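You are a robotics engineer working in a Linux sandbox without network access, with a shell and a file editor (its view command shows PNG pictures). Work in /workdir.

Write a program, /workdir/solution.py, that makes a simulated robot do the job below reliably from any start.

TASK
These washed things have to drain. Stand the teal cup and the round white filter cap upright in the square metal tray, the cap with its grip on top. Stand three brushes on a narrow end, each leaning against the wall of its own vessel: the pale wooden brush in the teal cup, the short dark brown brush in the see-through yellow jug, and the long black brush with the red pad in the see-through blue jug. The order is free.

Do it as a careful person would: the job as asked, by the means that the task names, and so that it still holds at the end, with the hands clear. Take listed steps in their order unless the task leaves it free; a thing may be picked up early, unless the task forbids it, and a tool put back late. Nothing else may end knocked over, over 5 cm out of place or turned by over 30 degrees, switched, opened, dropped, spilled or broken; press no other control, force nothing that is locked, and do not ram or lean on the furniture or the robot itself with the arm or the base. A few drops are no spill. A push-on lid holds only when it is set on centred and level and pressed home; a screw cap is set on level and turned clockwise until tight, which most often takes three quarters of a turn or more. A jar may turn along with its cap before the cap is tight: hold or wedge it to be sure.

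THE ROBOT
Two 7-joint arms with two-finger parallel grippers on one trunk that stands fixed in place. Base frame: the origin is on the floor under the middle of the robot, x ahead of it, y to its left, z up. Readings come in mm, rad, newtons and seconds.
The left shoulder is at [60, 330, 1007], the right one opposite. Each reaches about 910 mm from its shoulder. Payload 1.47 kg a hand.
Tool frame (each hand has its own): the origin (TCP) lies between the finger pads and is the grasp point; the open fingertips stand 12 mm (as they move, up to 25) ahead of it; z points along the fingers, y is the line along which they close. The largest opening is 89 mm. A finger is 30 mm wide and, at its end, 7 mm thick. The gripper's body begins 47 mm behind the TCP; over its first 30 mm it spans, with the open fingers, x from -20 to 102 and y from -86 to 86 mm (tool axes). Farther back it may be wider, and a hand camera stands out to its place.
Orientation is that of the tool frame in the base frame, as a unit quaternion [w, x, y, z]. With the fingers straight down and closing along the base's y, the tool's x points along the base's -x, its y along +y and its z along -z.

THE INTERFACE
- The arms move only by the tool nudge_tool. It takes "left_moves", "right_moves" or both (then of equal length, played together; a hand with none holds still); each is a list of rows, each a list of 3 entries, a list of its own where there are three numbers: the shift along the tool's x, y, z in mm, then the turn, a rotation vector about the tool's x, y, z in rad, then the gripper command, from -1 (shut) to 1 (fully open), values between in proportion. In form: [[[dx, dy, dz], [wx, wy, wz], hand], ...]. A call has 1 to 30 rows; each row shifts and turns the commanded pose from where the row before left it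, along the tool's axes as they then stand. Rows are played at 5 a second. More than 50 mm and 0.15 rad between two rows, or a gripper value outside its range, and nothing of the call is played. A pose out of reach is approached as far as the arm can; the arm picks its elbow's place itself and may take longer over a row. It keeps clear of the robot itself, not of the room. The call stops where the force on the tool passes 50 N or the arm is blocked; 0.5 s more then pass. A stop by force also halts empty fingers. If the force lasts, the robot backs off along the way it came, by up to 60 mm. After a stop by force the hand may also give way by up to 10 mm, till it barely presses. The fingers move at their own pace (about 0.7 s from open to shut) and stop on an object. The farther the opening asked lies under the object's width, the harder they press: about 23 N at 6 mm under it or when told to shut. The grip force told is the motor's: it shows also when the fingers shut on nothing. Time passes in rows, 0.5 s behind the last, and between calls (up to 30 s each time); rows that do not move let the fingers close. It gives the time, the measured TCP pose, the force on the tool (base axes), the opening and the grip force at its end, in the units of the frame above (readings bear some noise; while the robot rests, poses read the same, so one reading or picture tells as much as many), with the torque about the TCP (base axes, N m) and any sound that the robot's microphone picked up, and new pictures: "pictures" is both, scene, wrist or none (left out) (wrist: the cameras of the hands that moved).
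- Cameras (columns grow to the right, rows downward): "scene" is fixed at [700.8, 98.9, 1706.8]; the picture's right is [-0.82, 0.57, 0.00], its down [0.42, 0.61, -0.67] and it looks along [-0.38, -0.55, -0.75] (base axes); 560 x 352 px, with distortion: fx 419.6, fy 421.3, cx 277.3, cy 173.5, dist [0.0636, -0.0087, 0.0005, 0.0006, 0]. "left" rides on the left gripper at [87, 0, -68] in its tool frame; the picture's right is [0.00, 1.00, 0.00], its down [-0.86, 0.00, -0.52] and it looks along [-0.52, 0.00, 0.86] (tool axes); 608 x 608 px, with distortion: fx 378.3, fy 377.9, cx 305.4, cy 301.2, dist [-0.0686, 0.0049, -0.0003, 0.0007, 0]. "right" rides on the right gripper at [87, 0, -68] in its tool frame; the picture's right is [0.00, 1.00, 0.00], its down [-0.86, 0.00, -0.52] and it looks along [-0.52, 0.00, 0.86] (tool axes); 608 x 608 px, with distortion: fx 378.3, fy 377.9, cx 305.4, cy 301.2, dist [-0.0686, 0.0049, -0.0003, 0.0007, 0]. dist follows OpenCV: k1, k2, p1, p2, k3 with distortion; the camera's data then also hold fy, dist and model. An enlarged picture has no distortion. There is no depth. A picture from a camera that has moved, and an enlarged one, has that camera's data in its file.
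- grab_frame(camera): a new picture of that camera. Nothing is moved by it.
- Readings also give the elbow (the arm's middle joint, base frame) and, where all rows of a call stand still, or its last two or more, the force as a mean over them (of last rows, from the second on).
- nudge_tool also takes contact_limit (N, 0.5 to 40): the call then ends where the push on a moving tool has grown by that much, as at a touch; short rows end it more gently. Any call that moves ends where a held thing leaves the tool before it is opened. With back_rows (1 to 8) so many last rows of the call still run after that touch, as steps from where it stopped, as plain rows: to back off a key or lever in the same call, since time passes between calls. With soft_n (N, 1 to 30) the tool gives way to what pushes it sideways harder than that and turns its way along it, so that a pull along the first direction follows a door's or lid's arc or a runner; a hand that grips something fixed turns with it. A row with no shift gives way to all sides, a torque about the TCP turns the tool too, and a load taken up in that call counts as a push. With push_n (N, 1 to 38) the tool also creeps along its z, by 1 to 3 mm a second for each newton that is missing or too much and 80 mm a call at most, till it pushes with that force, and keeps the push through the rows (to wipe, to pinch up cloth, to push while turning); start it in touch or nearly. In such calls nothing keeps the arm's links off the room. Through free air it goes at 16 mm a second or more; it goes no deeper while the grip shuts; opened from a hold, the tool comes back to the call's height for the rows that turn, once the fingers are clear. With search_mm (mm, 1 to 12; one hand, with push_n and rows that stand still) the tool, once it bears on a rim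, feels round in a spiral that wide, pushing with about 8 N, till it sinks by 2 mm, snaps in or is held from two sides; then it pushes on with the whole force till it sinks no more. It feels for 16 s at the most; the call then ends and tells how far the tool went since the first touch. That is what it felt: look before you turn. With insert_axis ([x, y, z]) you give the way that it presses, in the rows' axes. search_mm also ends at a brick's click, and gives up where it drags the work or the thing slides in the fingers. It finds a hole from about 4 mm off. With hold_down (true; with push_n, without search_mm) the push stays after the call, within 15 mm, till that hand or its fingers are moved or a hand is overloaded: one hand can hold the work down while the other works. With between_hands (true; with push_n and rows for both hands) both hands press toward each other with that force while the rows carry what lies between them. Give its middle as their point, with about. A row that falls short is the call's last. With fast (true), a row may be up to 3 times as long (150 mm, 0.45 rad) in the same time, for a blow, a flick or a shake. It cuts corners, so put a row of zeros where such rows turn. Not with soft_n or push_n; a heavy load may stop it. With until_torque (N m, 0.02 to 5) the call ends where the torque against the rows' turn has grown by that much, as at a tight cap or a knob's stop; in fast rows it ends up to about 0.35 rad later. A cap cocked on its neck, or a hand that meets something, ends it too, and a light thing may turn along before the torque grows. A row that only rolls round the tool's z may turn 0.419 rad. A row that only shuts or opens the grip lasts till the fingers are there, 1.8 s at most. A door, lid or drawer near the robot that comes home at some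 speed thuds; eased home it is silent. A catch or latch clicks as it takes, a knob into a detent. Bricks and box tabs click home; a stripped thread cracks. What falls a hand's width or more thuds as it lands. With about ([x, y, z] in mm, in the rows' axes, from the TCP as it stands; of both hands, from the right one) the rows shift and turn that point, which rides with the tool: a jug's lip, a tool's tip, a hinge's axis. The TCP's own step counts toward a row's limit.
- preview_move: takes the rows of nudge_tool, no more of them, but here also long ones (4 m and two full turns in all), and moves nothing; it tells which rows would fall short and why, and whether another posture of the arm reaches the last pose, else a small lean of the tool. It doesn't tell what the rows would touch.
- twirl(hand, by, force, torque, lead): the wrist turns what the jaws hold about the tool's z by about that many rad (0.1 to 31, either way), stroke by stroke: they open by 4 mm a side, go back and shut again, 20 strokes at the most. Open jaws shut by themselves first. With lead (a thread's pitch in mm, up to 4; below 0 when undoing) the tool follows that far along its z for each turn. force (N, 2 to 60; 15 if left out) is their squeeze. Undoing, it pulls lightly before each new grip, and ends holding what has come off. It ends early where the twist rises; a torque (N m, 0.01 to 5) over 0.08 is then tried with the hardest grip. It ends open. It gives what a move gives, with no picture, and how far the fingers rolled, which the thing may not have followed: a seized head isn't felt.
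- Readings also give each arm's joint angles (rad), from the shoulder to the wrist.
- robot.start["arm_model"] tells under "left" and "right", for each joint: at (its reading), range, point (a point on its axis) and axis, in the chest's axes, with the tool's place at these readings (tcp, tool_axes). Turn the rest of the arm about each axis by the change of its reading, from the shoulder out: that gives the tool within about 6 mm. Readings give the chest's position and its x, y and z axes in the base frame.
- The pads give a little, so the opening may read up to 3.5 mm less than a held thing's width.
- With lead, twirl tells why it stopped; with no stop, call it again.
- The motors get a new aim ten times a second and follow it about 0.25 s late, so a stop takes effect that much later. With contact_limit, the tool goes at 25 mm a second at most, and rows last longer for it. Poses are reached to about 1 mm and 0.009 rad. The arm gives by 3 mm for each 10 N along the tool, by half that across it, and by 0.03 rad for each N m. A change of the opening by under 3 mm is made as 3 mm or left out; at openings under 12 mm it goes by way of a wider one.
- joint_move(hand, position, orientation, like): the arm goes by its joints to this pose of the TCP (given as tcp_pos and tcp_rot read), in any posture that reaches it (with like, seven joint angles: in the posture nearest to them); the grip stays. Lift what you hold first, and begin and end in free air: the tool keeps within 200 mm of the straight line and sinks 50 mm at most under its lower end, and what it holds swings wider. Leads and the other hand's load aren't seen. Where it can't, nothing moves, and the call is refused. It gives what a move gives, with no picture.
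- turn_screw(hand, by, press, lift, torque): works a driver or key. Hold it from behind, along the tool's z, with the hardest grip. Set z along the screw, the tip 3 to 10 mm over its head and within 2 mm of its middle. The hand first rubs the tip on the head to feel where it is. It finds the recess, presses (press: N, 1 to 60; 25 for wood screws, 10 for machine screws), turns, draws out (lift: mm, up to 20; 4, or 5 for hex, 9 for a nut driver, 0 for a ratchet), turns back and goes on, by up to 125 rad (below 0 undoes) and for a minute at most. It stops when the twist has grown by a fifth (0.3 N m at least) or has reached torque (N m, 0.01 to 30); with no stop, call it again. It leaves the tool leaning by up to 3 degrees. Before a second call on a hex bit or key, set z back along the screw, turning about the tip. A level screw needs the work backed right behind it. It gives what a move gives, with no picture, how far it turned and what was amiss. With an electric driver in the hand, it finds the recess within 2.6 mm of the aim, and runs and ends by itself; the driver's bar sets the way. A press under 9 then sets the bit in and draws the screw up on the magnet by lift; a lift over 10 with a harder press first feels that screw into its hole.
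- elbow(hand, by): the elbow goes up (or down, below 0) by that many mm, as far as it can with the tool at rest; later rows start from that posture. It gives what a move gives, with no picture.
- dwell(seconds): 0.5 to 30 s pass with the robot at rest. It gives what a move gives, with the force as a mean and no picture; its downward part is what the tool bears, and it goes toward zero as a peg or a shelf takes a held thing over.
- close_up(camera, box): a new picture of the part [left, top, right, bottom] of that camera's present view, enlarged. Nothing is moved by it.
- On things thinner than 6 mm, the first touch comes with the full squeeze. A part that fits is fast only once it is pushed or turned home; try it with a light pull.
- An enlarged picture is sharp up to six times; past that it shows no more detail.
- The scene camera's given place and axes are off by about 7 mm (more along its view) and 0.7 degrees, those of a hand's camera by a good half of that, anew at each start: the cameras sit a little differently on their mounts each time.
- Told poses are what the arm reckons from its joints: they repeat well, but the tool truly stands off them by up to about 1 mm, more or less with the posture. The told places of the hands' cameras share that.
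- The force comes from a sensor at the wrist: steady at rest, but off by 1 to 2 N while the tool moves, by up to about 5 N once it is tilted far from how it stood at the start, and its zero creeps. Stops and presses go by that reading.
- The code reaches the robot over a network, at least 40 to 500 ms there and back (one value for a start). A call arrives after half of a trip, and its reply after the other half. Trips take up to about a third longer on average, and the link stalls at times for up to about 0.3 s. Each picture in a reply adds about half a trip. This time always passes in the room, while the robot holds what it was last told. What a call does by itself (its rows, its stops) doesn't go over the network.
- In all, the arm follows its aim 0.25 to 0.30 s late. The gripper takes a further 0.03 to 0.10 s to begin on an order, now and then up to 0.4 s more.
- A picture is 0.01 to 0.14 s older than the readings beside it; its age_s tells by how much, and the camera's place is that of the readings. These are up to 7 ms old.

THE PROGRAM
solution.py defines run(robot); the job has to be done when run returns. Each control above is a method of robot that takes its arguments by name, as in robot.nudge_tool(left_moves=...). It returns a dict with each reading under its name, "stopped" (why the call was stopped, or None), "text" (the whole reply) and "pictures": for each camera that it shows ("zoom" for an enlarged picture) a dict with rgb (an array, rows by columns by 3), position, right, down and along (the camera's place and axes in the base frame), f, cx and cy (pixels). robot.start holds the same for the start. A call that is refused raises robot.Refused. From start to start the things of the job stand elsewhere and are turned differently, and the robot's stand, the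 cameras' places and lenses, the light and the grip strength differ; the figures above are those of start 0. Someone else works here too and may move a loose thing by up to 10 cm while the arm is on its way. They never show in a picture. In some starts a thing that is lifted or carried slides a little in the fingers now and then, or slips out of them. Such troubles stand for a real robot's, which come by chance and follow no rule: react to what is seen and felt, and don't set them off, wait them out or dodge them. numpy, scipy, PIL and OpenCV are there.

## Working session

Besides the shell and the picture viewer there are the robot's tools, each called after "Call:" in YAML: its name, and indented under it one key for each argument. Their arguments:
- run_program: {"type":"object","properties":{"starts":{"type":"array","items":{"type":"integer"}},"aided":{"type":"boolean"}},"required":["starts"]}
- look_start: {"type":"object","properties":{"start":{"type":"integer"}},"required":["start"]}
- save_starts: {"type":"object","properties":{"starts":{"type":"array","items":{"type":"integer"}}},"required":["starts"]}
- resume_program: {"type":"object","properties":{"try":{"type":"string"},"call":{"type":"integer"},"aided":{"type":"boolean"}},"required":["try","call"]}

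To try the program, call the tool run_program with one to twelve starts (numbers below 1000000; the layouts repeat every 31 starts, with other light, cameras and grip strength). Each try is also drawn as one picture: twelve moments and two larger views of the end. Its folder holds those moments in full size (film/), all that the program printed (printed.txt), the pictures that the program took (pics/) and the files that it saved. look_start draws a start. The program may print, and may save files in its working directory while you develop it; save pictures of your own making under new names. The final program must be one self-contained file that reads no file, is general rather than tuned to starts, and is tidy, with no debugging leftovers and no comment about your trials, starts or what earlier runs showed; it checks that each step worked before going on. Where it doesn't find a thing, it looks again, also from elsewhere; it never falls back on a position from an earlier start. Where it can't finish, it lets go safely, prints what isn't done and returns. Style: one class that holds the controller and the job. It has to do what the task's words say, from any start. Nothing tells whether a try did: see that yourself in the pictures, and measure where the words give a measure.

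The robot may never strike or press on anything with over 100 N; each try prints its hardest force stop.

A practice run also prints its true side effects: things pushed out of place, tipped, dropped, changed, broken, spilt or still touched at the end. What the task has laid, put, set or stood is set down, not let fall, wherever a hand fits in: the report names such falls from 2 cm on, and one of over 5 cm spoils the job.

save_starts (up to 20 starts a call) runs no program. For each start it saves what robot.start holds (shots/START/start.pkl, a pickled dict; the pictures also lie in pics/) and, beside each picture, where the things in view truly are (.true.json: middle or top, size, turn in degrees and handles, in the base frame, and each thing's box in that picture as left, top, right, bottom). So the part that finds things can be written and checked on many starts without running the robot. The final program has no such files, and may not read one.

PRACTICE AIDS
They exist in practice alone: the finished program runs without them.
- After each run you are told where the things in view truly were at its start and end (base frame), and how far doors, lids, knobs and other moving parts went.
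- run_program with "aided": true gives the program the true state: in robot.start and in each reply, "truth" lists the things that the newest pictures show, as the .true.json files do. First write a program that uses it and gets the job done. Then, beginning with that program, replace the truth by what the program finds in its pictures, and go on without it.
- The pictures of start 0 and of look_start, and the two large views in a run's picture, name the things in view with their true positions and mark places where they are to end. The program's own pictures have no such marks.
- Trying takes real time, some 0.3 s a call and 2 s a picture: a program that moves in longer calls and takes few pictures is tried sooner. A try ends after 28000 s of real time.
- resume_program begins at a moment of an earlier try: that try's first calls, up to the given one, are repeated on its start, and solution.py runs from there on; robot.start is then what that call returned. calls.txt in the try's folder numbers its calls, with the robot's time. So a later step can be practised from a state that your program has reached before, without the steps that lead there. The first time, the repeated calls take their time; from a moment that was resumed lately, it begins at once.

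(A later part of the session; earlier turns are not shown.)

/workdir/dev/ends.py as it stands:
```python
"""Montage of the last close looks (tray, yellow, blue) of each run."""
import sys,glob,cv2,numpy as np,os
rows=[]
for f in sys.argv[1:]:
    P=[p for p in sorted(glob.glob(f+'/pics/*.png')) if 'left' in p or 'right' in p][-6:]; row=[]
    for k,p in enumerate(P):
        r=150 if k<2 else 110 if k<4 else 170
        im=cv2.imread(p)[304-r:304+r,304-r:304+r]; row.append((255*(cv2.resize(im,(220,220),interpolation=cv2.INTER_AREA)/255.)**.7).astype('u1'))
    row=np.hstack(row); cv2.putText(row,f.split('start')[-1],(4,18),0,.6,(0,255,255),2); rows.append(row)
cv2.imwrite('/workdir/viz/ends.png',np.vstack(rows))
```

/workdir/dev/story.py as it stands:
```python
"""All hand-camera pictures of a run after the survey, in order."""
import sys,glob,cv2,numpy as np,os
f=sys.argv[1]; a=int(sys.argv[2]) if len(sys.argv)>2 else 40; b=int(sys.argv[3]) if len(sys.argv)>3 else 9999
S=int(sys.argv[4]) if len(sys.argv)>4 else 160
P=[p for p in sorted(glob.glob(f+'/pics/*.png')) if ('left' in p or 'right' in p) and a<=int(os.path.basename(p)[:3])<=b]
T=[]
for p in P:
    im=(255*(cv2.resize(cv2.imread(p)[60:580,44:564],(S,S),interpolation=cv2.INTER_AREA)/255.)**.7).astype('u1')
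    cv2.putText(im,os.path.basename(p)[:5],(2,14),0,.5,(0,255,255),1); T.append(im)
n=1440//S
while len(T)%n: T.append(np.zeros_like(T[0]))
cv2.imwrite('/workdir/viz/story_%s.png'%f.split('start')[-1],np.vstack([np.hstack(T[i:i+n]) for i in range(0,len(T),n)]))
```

Call:
run_program:
  starts: [1426,1427,1428,1429,1430,1431,1432,1433]

```text
start 1426: the program ran to its end; ended at 423 s after 206 calls; force stops 0; side effects: none; picture: runs/037_start1426/film.png
truly, at the start (base frame, mm): clothes brush middle [395.0, -367.0, 910.0], turned 47.0 degrees; catch jug middle [616.0, -510.0, 957.0], turned -43.0 degrees; suede brush middle [535.0, -386.0, 921.0], turned 155.0 degrees; measuring jug middle [651.0, -322.0, 950.0], turned -103.0 degrees; steam water cup middle [466.0, -451.0, 933.0], turned -43.0 degrees; steel tray middle [431.0, -665.0, 922.0], turned -43.0 degrees; pump filter middle [287.0, -603.0, 919.0], turned 142.0 degrees; collar brush middle [218.0, -519.0, 921.0], turned 13.0 degrees
truly, at the end (base frame, mm): clothes brush middle [611.0, -526.0, 1026.0], turned -71.0 degrees; catch jug middle [616.0, -511.0, 957.0], turned -41.0 degrees; suede brush middle [758.0, -310.0, 952.0], turned -29.0 degrees; measuring jug middle [748.0, -326.0, 950.0], turned -103.0 degrees; steam water cup middle [401.0, -660.0, 937.0], turned -134.0 degrees; steel tray middle [431.0, -665.0, 922.0], turned -43.0 degrees; pump filter middle [513.0, -664.0, 923.0], turned -14.0 degrees; collar brush middle [412.0, -672.0, 966.0], turned -44.0 degrees
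truly, parts that move: water distiller switch turns from -7 (shut) to 7 (open) degrees: -7 at the start, -7 to -7 on the way, -7 at the end; water distiller head turns from 0 (shut) to 100 (open) degrees: -0 at the start, -0 to -0 on the way, -0 at the end; dial turns from 0 (shut) to 355 (open) degrees: 0 at the start, 0 to 0 on the way, 0 at the end; softener pump slides from 0 (shut) to 18 (open) mm: -0 at the start, -0 to -0 on the way, -0 at the end; detergent pump slides from 0 (shut) to 18 (open) mm: -0 at the start, -0 to -0 on the way, -0 at the end; oxy bleach pump slides from 0 (shut) to 18 (open) mm: -0 at the start, -0 to -0 on the way, -0 at the end; top rag chest drawer slides from 0 (shut) to 475 (open) mm: 0 at the start, 0 to 0 on the way, 0 at the end; second rag chest drawer slides from 0 (shut) to 475 (open) mm: 0 at the start, 0 to 0 on the way, 0 at the end

start 1427: the program ran to its end; ended at 601 s after 289 calls; force stops 0; side effects: none; picture: runs/037_start1427/film.png
truly, at the start (base frame, mm): clothes brush middle [524.0, -113.0, 901.0], turned 87.0 degrees; catch jug middle [798.0, -104.0, 948.0], turned -105.0 degrees; suede brush middle [603.0, 23.0, 912.0], turned -100.0 degrees; measuring jug middle [727.0, 83.0, 941.0], turned 30.0 degrees; steam water cup middle [633.0, -132.0, 924.0], turned -3.0 degrees; steel tray middle [743.0, -319.0, 913.0], turned -3.0 degrees; pump filter middle [531.0, -355.0, 910.0], turned 74.0 degrees; collar brush middle [544.0, -287.0, 912.0], turned -3.0 degrees
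truly, at the end (base frame, mm): clothes brush middle [774.0, -69.0, 1016.0], turned 148.0 degrees; catch jug middle [797.0, -104.0, 948.0], turned -105.0 degrees; suede brush middle [717.0, 79.0, 944.0], turned 30.0 degrees; measuring jug middle [728.0, 84.0, 941.0], turned 29.0 degrees; steam water cup middle [718.0, -332.0, 928.0], turned -93.0 degrees; steel tray middle [743.0, -319.0, 913.0], turned -3.0 degrees; pump filter middle [804.0, -267.0, 914.0], turned 176.0 degrees; collar brush middle [734.0, -331.0, 957.0], turned 177.0 degrees
truly, parts that move: water distiller head turns from 0 (shut) to 100 (open) degrees: -0 at the start, -0 to -0 on the way, -0 at the end; dial turns from 0 (shut) to 355 (open) degrees: 0 at the start, 0 to 0 on the way, 0 at the end; detergent pump slides from 0 (shut) to 18 (open) mm: -0 at the start, -0 to -0 on the way, -0 at the end; softener pump slides from 0 (shut) to 18 (open) mm: -0 at the start, -0 to -0 on the way, -0 at the end; water distiller switch turns from -7 (shut) to 7 (open) degrees: -7 at the start, -7 to -7 on the way, -7 at the end; oxy bleach pump slides from 0 (shut) to 18 (open) mm: -0 at the start, -0 to -0 on the way, -0 at the end; top rag chest drawer slides from 0 (shut) to 475 (open) mm: 0 at the start, 0 to 0 on the way, 0 at the end; second rag chest drawer slides from 0 (shut) to 475 (open) mm: 0 at the start, 0 to 0 on the way, 0 at the end

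start 1428: the program ran to its end; ended at 584 s after 264 calls; force stops 0; side effects: none; picture: runs/037_start1428/film.png
truly, at the start (base frame, mm): clothes brush middle [544.0, -106.0, 917.0], turned 87.0 degrees; catch jug middle [844.0, -122.0, 964.0], turned -89.0 degrees; suede brush middle [701.0, 38.0, 928.0], turned -131.0 degrees; measuring jug middle [773.0, 180.0, 957.0], turned -11.0 degrees; steam water cup middle [653.0, -124.0, 940.0], turned -3.0 degrees; steel tray middle [765.0, -309.0, 929.0], turned -3.0 degrees; pump filter middle [532.0, -348.0, 926.0], turned 107.0 degrees; collar brush middle [566.0, -280.0, 928.0], turned -3.0 degrees
truly, at the end (base frame, mm): clothes brush middle [814.0, -89.0, 1031.0], turned 155.0 degrees; catch jug middle [843.0, -120.0, 964.0], turned -89.0 degrees; suede brush middle [759.0, 180.0, 959.0], turned -39.0 degrees; measuring jug middle [773.0, 180.0, 957.0], turned -11.0 degrees; steam water cup middle [741.0, -327.0, 944.0], turned -92.0 degrees; steel tray middle [765.0, -312.0, 929.0], turned -2.0 degrees; pump filter middle [825.0, -259.0, 930.0], turned 177.0 degrees; collar brush middle [758.0, -326.0, 973.0], turned 176.0 degrees
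truly, parts that move: detergent pump slides from 0 (shut) to 18 (open) mm: -0 at the start, -0 to -0 on the way, -0 at the end; softener pump slides from 0 (shut) to 18 (open) mm: -0 at the start, -0 to -0 on the way, -0 at the end; water distiller switch turns from -7 (shut) to 7 (open) degrees: -7 at the start, -7 to -7 on the way, -7 at the end; water distiller head turns from 0 (shut) to 100 (open) degrees: -0 at the start, -0 to -0 on the way, -0 at the end; dial turns from 0 (shut) to 355 (open) degrees: 0 at the start, 0 to 0 on the way, 0 at the end; oxy bleach pump slides from 0 (shut) to 18 (open) mm: -0 at the start, -0 to -0 on the way, -0 at the end; top rag chest drawer slides from 0 (shut) to 475 (open) mm: 0 at the start, 0 to 0 on the way, 0 at the end; second rag chest drawer slides from 0 (shut) to 475 (open) mm: 0 at the start, 0 to 0 on the way, 0 at the end

start 1429: the program ran to its end; ended at 462 s after 214 calls; force stops 0; side effects: none; picture: runs/037_start1429/film.png
truly, at the start (base frame, mm): clothes brush middle [568.0, -131.0, 906.0], turned 86.0 degrees; catch jug middle [849.0, -63.0, 953.0], turned -92.0 degrees; suede brush middle [696.0, -11.0, 917.0], turned -4.0 degrees; measuring jug middle [741.0, 130.0, 946.0], turned -164.0 degrees; steam water cup middle [677.0, -150.0, 929.0], turned -4.0 degrees; steel tray middle [774.0, -403.0, 918.0], turned -88.0 degrees; pump filter middle [557.0, -350.0, 915.0], turned 12.0 degrees; collar brush middle [634.0, -268.0, 917.0], turned 89.0 degrees
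truly, at the end (base frame, mm): clothes brush middle [822.0, -28.0, 1021.0], turned 151.0 degrees; catch jug middle [849.0, -61.0, 953.0], turned -92.0 degrees; suede brush middle [769.0, 135.0, 948.0], turned 165.0 degrees; measuring jug middle [743.0, 132.0, 946.0], turned -168.0 degrees; steam water cup middle [750.0, -418.0, 933.0], turned -89.0 degrees; steel tray middle [774.0, -403.0, 918.0], turned -88.0 degrees; pump filter middle [829.0, -344.0, 919.0], turned 1.0 degrees; collar brush middle [766.0, -417.0, 962.0], turned 1.0 degrees
truly, parts that move: detergent pump slides from 0 (shut) to 18 (open) mm: -0 at the start, -0 to -0 on the way, -0 at the end; softener pump slides from 0 (shut) to 18 (open) mm: -0 at the start, -0 to -0 on the way, -0 at the end; water distiller switch turns from -7 (shut) to 7 (open) degrees: -7 at the start, -7 to -7 on the way, -7 at the end; dial turns from 0 (shut) to 355 (open) degrees: 0 at the start, 0 to 0 on the way, 0 at the end; oxy bleach pump slides from 0 (shut) to 18 (open) mm: -0 at the start, -0 to -0 on the way, -0 at the end; water distiller head turns from 0 (shut) to 100 (open) degrees: -0 at the start, -0 to -0 on the way, -0 at the end; top rag chest drawer slides from 0 (shut) to 475 (open) mm: 0 at the start, 0 to 0 on the way, 0 at the end; second rag chest drawer slides from 0 (shut) to 475 (open) mm: 0 at the start, 0 to 0 on the way, 0 at the end

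start 1430: the program ran to its end; ended at 472 s after 215 calls; force stops 0; side effects: none; picture: runs/037_start1430/film.png
truly, at the start (base frame, mm): clothes brush middle [535.0, 8.0, 914.0], turned 87.0 degrees; catch jug middle [838.0, 66.0, 961.0], turned -52.0 degrees; suede brush middle [666.0, 131.0, 925.0], turned -125.0 degrees; measuring jug middle [736.0, 308.0, 954.0], turned 113.0 degrees; steam water cup middle [680.0, -15.0, 937.0], turned 95.0 degrees; steel tray middle [801.0, -232.0, 926.0], turned 170.0 degrees; pump filter middle [546.0, -254.0, 923.0], turned 18.0 degrees; collar brush middle [598.0, -188.0, 925.0], turned -1.0 degrees
truly, at the end (base frame, mm): clothes brush middle [796.0, 92.0, 1028.0], turned 159.0 degrees; catch jug middle [838.0, 66.0, 961.0], turned -52.0 degrees; suede brush middle [748.0, 285.0, 956.0], turned -39.0 degrees; measuring jug middle [736.0, 307.0, 954.0], turned 112.0 degrees; steam water cup middle [778.0, -217.0, 941.0], turned 78.0 degrees; steel tray middle [801.0, -232.0, 926.0], turned 170.0 degrees; pump filter middle [848.0, -298.0, 927.0], turned -10.0 degrees; collar brush middle [795.0, -221.0, 971.0], turned 168.0 degrees; denim patch middle [304.0, -579.0, 905.0], its own corners [[236.0, -654.0, 905.0], [374.0, -645.0, 906.0], [369.0, -508.0, 905.0], [233.0, -517.0, 907.0]], 100% lying open; descaling vinegar bottle cap middle [590.0, -667.0, 1104.0], turned -151.0 degrees
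truly, parts that move: dial turns from 0 (shut) to 355 (open) degrees: 0 at the start, 0 to 0 on the way, 0 at the end; detergent pump slides from 0 (shut) to 18 (open) mm: -0 at the start, -0 to -0 on the way, -0 at the end; softener pump slides from 0 (shut) to 18 (open) mm: -0 at the start, -0 to -0 on the way, -0 at the end; water distiller head turns from 0 (shut) to 100 (open) degrees: -0 at the start, -0 to -0 on the way, -0 at the end; water distiller switch turns from -7 (shut) to 7 (open) degrees: -7 at the start, -7 to -7 on the way, -7 at the end; oxy bleach pump slides from 0 (shut) to 18 (open) mm: -0 at the start, -0 to -0 on the way, -0 at the end; top rag chest drawer slides from 0 (shut) to 475 (open) mm: 0 at the start, 0 to 0 on the way, 0 at the end; second rag chest drawer slides from 0 (shut) to 475 (open) mm: 0 at the start, 0 to 0 on the way, 0 at the end

start 1431: the program ran to its end; ended at 457 s after 230 calls; force stops 0; side effects: none; picture: runs/037_start1431/film.png
truly, at the start (base frame, mm): clothes brush middle [611.0, -3.0, 912.0], turned 97.0 degrees; catch jug middle [883.0, 85.0, 959.0], turned -104.0 degrees; suede brush middle [675.0, 104.0, 922.0], turned 78.0 degrees; measuring jug middle [720.0, 273.0, 951.0], turned -58.0 degrees; steam water cup middle [722.0, -2.0, 934.0], turned 7.0 degrees; steel tray middle [862.0, -221.0, 924.0], turned 1.0 degrees; pump filter middle [652.0, -247.0, 920.0], turned -175.0 degrees; collar brush middle [661.0, -170.0, 922.0], turned 7.0 degrees
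truly, at the end (base frame, mm): clothes brush middle [858.0, 96.0, 1025.0], turned -165.0 degrees; catch jug middle [883.0, 85.0, 959.0], turned -104.0 degrees; suede brush middle [714.0, 299.0, 954.0], turned 62.0 degrees; measuring jug middle [717.0, 275.0, 951.0], turned -63.0 degrees; steam water cup middle [846.0, -194.0, 938.0], turned -12.0 degrees; steel tray middle [862.0, -221.0, 924.0], turned 1.0 degrees; pump filter middle [805.0, -277.0, 924.0], turned -178.0 degrees; collar brush middle [843.0, -213.0, 968.0], turned 78.0 degrees; denim patch middle [423.0, -598.0, 903.0], its own corners [[366.0, -681.0, 902.0], [501.0, -654.0, 904.0], [478.0, -519.0, 903.0], [344.0, -546.0, 904.0]], 100% lying open; label printer word dial middle [206.0, -638.0, 935.0], turned to 0.0 degrees (shut 0.0, open 180.0)
truly, parts that move: detergent pump slides from 0 (shut) to 18 (open) mm: -0 at the start, -0 to -0 on the way, -0 at the end; softener pump slides from 0 (shut) to 18 (open) mm: -0 at the start, -0 to -0 on the way, -0 at the end; water distiller switch turns from -7 (shut) to 7 (open) degrees: -7 at the start, -7 to -7 on the way, -7 at the end; dial turns from 0 (shut) to 355 (open) degrees: 0 at the start, 0 to 0 on the way, 0 at the end; oxy bleach pump slides from 0 (shut) to 18 (open) mm: -0 at the start, -0 to -0 on the way, -0 at the end; top rag chest drawer slides from 0 (shut) to 475 (open) mm: 0 at the start, 0 to 0 on the way, 0 at the end; second rag chest drawer slides from 0 (shut) to 475 (open) mm: 0 at the start, 0 to 0 on the way, 0 at the end; water distiller head turns from 0 (shut) to 100 (open) degrees: -0 at the start, -0 to -0 on the way, -0 at the end

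start 1432: the program ran to its end; ended at 485 s after 216 calls; force stops 0; side effects: none; picture: runs/037_start1432/film.png
truly, at the start (base frame, mm): clothes brush middle [536.0, -154.0, 914.0], turned 83.0 degrees; catch jug middle [816.0, -146.0, 962.0], turned -84.0 degrees; suede brush middle [645.0, -80.0, 925.0], turned 166.0 degrees; measuring jug middle [727.0, 134.0, 954.0], turned -88.0 degrees; steam water cup middle [644.0, -179.0, 937.0], turned -7.0 degrees; steel tray middle [743.0, -372.0, 926.0], turned -7.0 degrees; pump filter middle [501.0, -390.0, 923.0], turned -5.0 degrees; collar brush middle [546.0, -329.0, 925.0], turned -7.0 degrees
truly, at the end (base frame, mm): clothes brush middle [790.0, -106.0, 1029.0], turned 140.0 degrees; catch jug middle [816.0, -146.0, 962.0], turned -83.0 degrees; suede brush middle [731.0, 150.0, 956.0], turned -42.0 degrees; measuring jug middle [727.0, 135.0, 954.0], turned -87.0 degrees; steam water cup middle [716.0, -383.0, 941.0], turned -96.0 degrees; steel tray middle [743.0, -372.0, 926.0], turned -7.0 degrees; pump filter middle [806.0, -323.0, 927.0], turned -6.0 degrees; collar brush middle [733.0, -384.0, 970.0], turned 174.0 degrees
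truly, parts that move: detergent pump slides from 0 (shut) to 18 (open) mm: -0 at the start, -0 to -0 on the way, -0 at the end; softener pump slides from 0 (shut) to 18 (open) mm: -0 at the start, -0 to -0 on the way, -0 at the end; water distiller switch turns from -7 (shut) to 7 (open) degrees: -7 at the start, -7 to -7 on the way, -7 at the end; water distiller head turns from 0 (shut) to 100 (open) degrees: -0 at the start, -0 to -0 on the way, -0 at the end; dial turns from 0 (shut) to 355 (open) degrees: 0 at the start, 0 to 0 on the way, 0 at the end; oxy bleach pump slides from 0 (shut) to 18 (open) mm: -0 at the start, -0 to -0 on the way, -0 at the end; top rag chest drawer slides from 0 (shut) to 475 (open) mm: 0 at the start, 0 to 0 on the way, 0 at the end; second rag chest drawer slides from 0 (shut) to 475 (open) mm: 0 at the start, 0 to 0 on the way, 0 at the end

start 1433: the program ran to its end; ended at 524 s after 232 calls; force stops 0; side effects: none; picture: runs/037_start1433/film.png
truly, at the start (base frame, mm): clothes brush middle [565.0, -76.0, 915.0], turned 89.0 degrees; catch jug middle [825.0, -34.0, 962.0], turned -1.0 degrees; suede brush middle [678.0, 25.0, 926.0], turned -34.0 degrees; measuring jug middle [702.0, 165.0, 955.0], turned -79.0 degrees; steam water cup middle [674.0, -91.0, 938.0], turned -1.0 degrees; steel tray middle [781.0, -304.0, 927.0], turned -109.0 degrees; pump filter middle [598.0, -339.0, 924.0], turned -1.0 degrees; collar brush middle [522.0, -307.0, 926.0], turned -104.0 degrees
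truly, at the end (base frame, mm): clothes brush middle [776.0, -42.0, 1030.0], turned -168.0 degrees; catch jug middle [824.0, -34.0, 962.0], turned -1.0 degrees; suede brush middle [703.0, 186.0, 957.0], turned -152.0 degrees; measuring jug middle [702.0, 165.0, 955.0], turned -79.0 degrees; steam water cup middle [763.0, -284.0, 942.0], turned 72.0 degrees; steel tray middle [781.0, -304.0, 927.0], turned -109.0 degrees; pump filter middle [818.0, -375.0, 928.0], turned -19.0 degrees; collar brush middle [779.0, -289.0, 971.0], turned -18.0 degrees
truly, parts that move: detergent pump slides from 0 (shut) to 18 (open) mm: -0 at the start, -0 to -0 on the way, -0 at the end; softener pump slides from 0 (shut) to 18 (open) mm: -0 at the start, -0 to -0 on the way, -0 at the end; water distiller switch turns from -7 (shut) to 7 (open) degrees: -7 at the start, -7 to -7 on the way, -7 at the end; water distiller head turns from 0 (shut) to 100 (open) degrees: -0 at the start, -0 to -0 on the way, -0 at the end; dial turns from 0 (shut) to 355 (open) degrees: 0 at the start, 0 to 0 on the way, 0 at the end; oxy bleach pump slides from 0 (shut) to 18 (open) mm: -0 at the start, -0 to -0 on the way, -0 at the end; top rag chest drawer slides from 0 (shut) to 475 (open) mm: 0 at the start, 0 to 0 on the way, 0 at the end; second rag chest drawer slides from 0 (shut) to 475 (open) mm: 0 at the start, 0 to 0 on the way, 0 at the end
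```

```bash
cd /workdir; tail -n 5 runs/037_start*/printed.txt; python dev/ends.py runs/037_start*; python dev/story.py runs/037_start1427; python dev/story.py runs/037_start1428
```

```text
==> runs/037_start1426/printed.txt <==

==> runs/037_start1427/printed.txt <==

==> runs/037_start1428/printed.txt <==

==> runs/037_start1429/printed.txt <==

==> runs/037_start1430/printed.txt <==

==> runs/037_start1431/printed.txt <==

==> runs/037_start1432/printed.txt <==

==> runs/037_start1433/printed.txt <==
```

View /workdir/viz/ends.png

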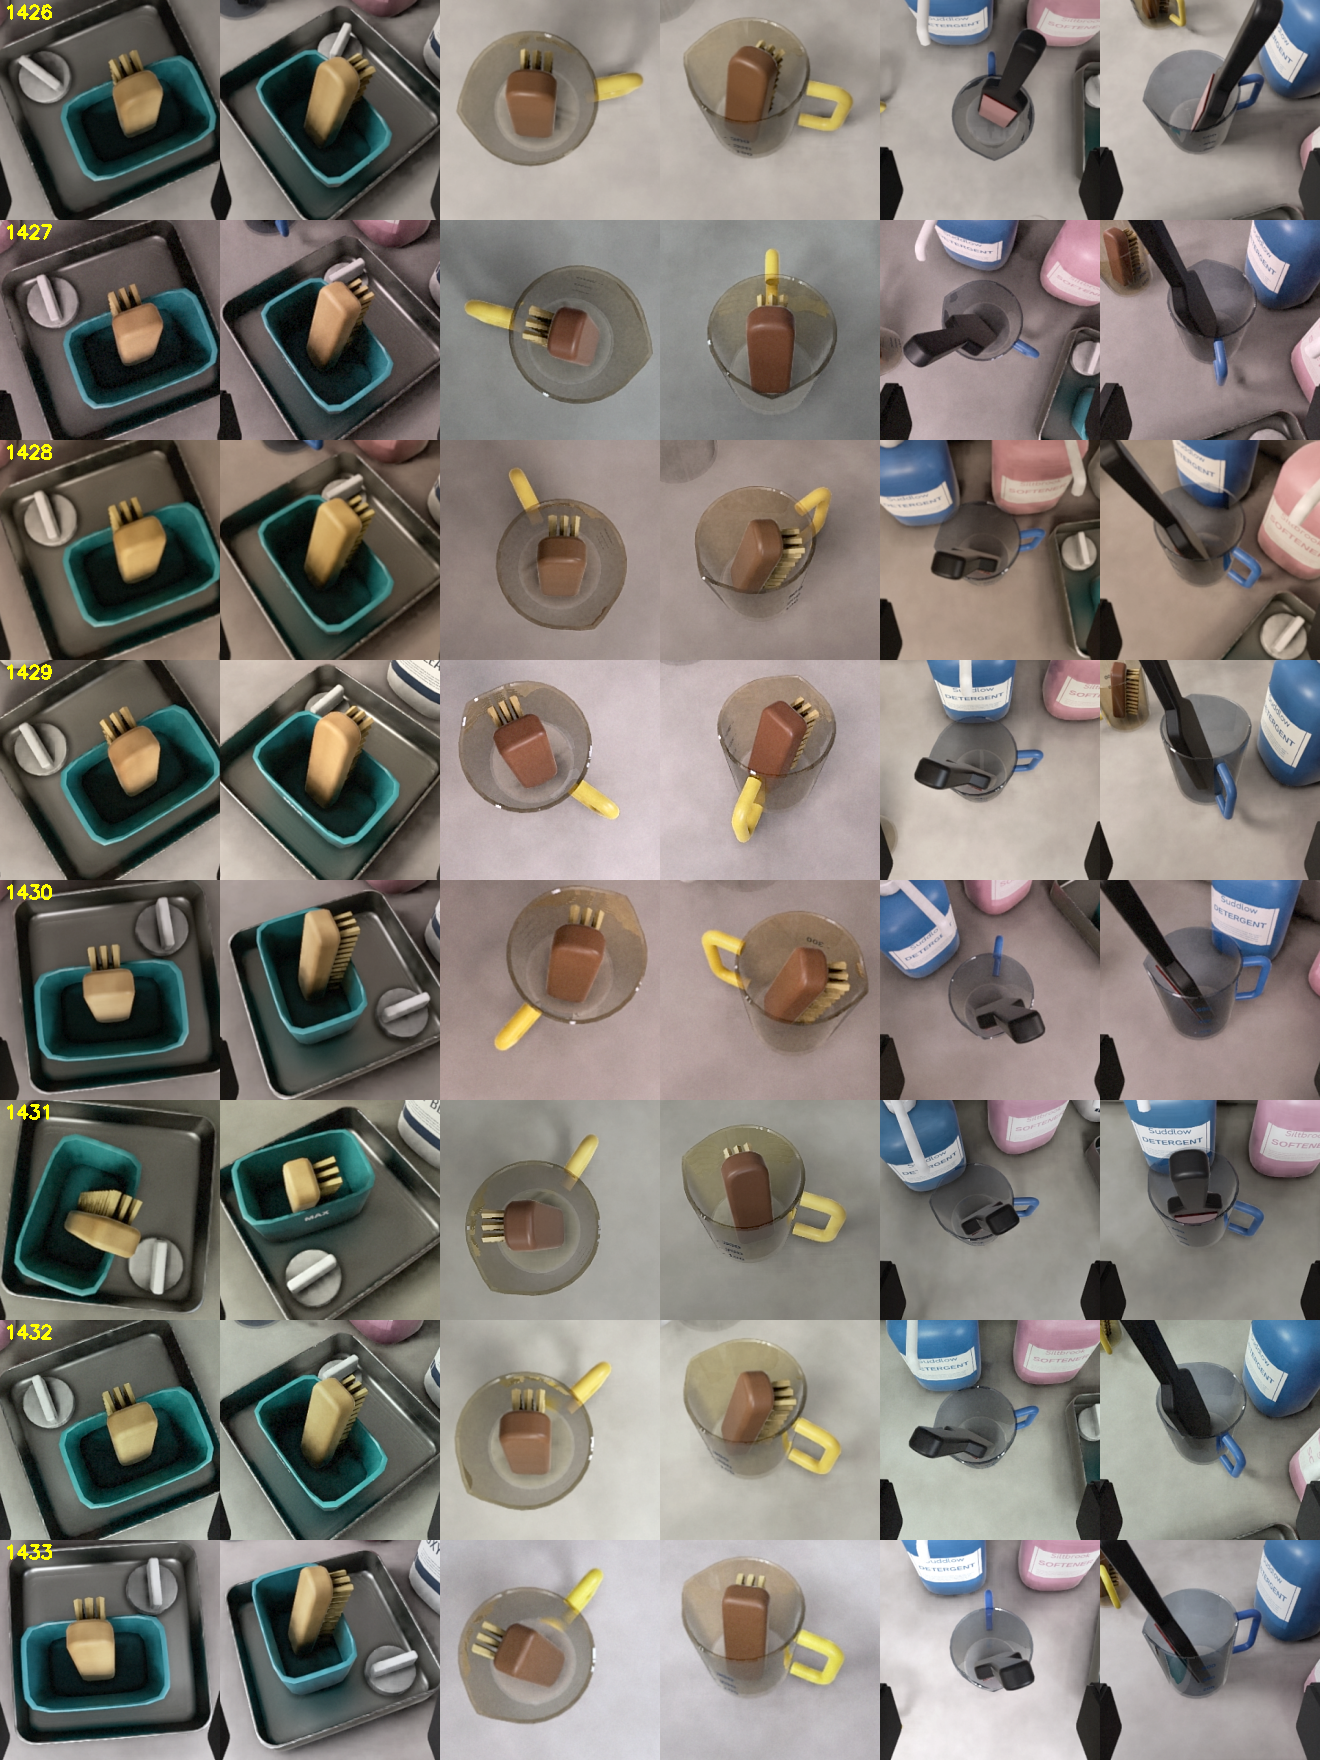

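View /workdir/viz/story_1427.png

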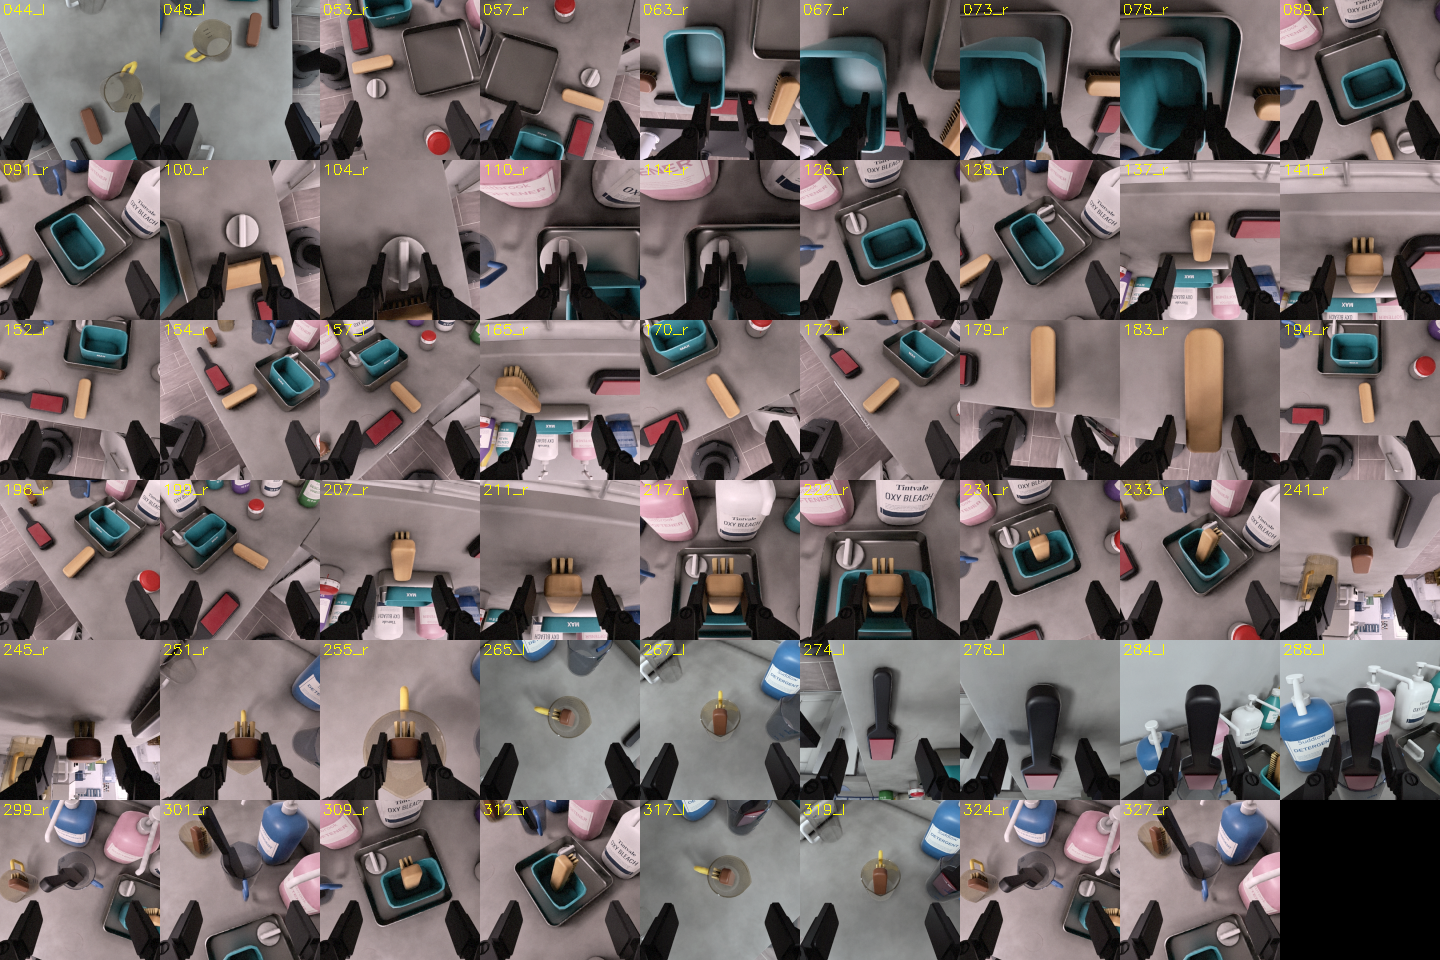

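View /workdir/viz/story_1428.png

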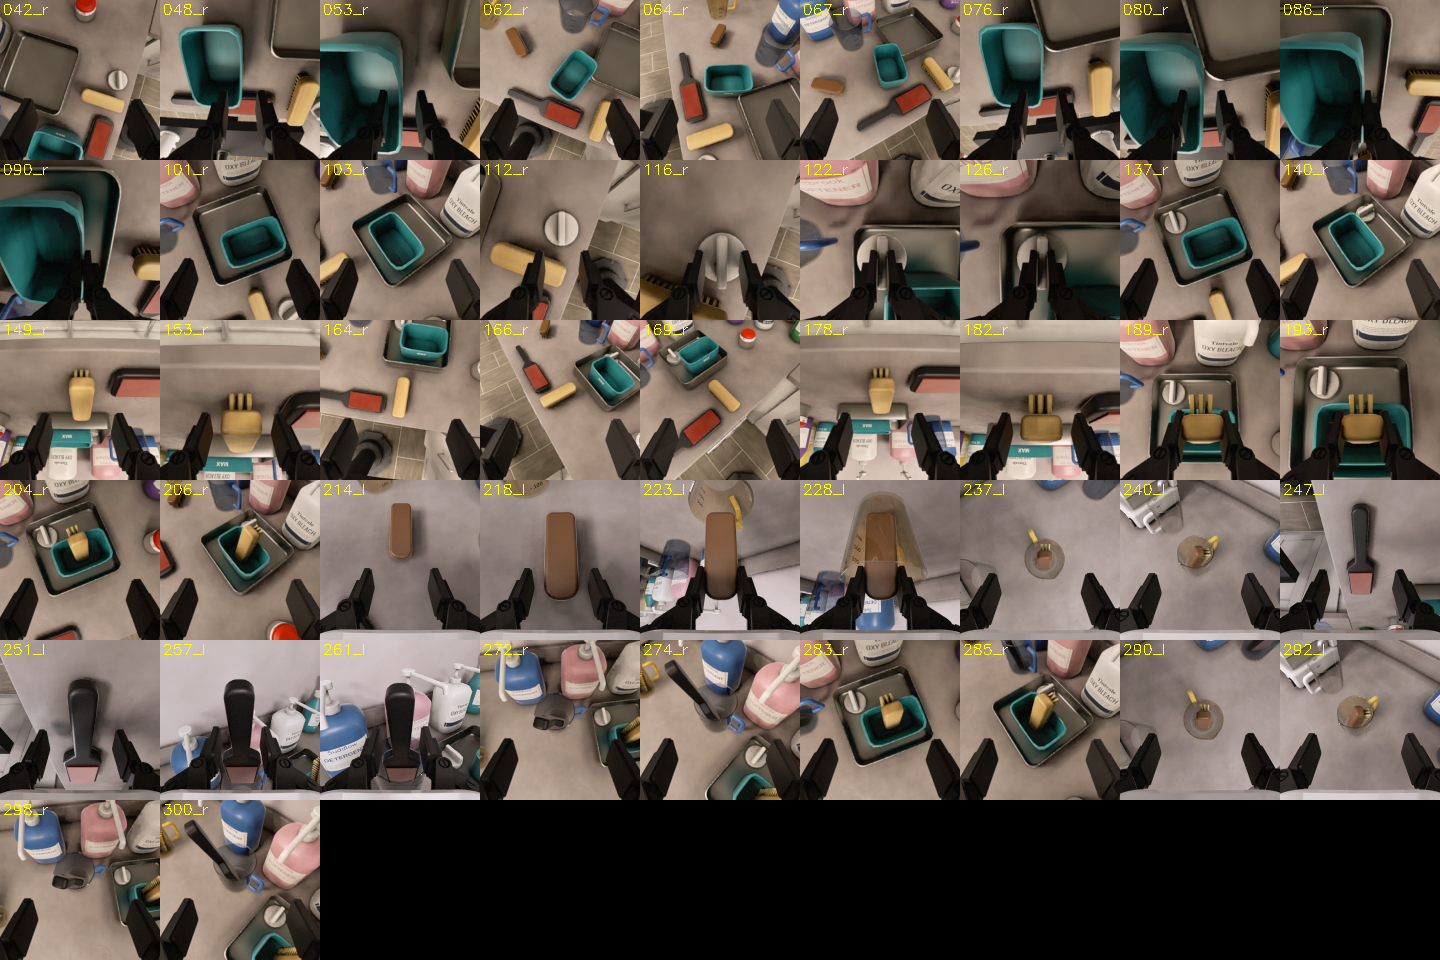

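```bash
cd /workdir; for s in 1427 1428; do echo == $s; grep -n -i "leav\|left the\|stopp\|slip" runs/037_start$s/calls.txt | cut -c1-220 | head -20; done; sed -n 120,130p runs/037_start1427/calls.txt | cut -c1-300
```

```text
== 1427
== 1428
120 259.7 s nudge_tool
121 262.9 s nudge_tool
122 269.6 s nudge_tool
123 270.6 s nudge_tool
124 270.7 s close_up
125 273.0 s nudge_tool
126 273.0 s grab_frame
127 276.2 s nudge_tool
128 276.2 s grab_frame
129 281.9 s nudge_tool
130 282.0 s grab_frame
```

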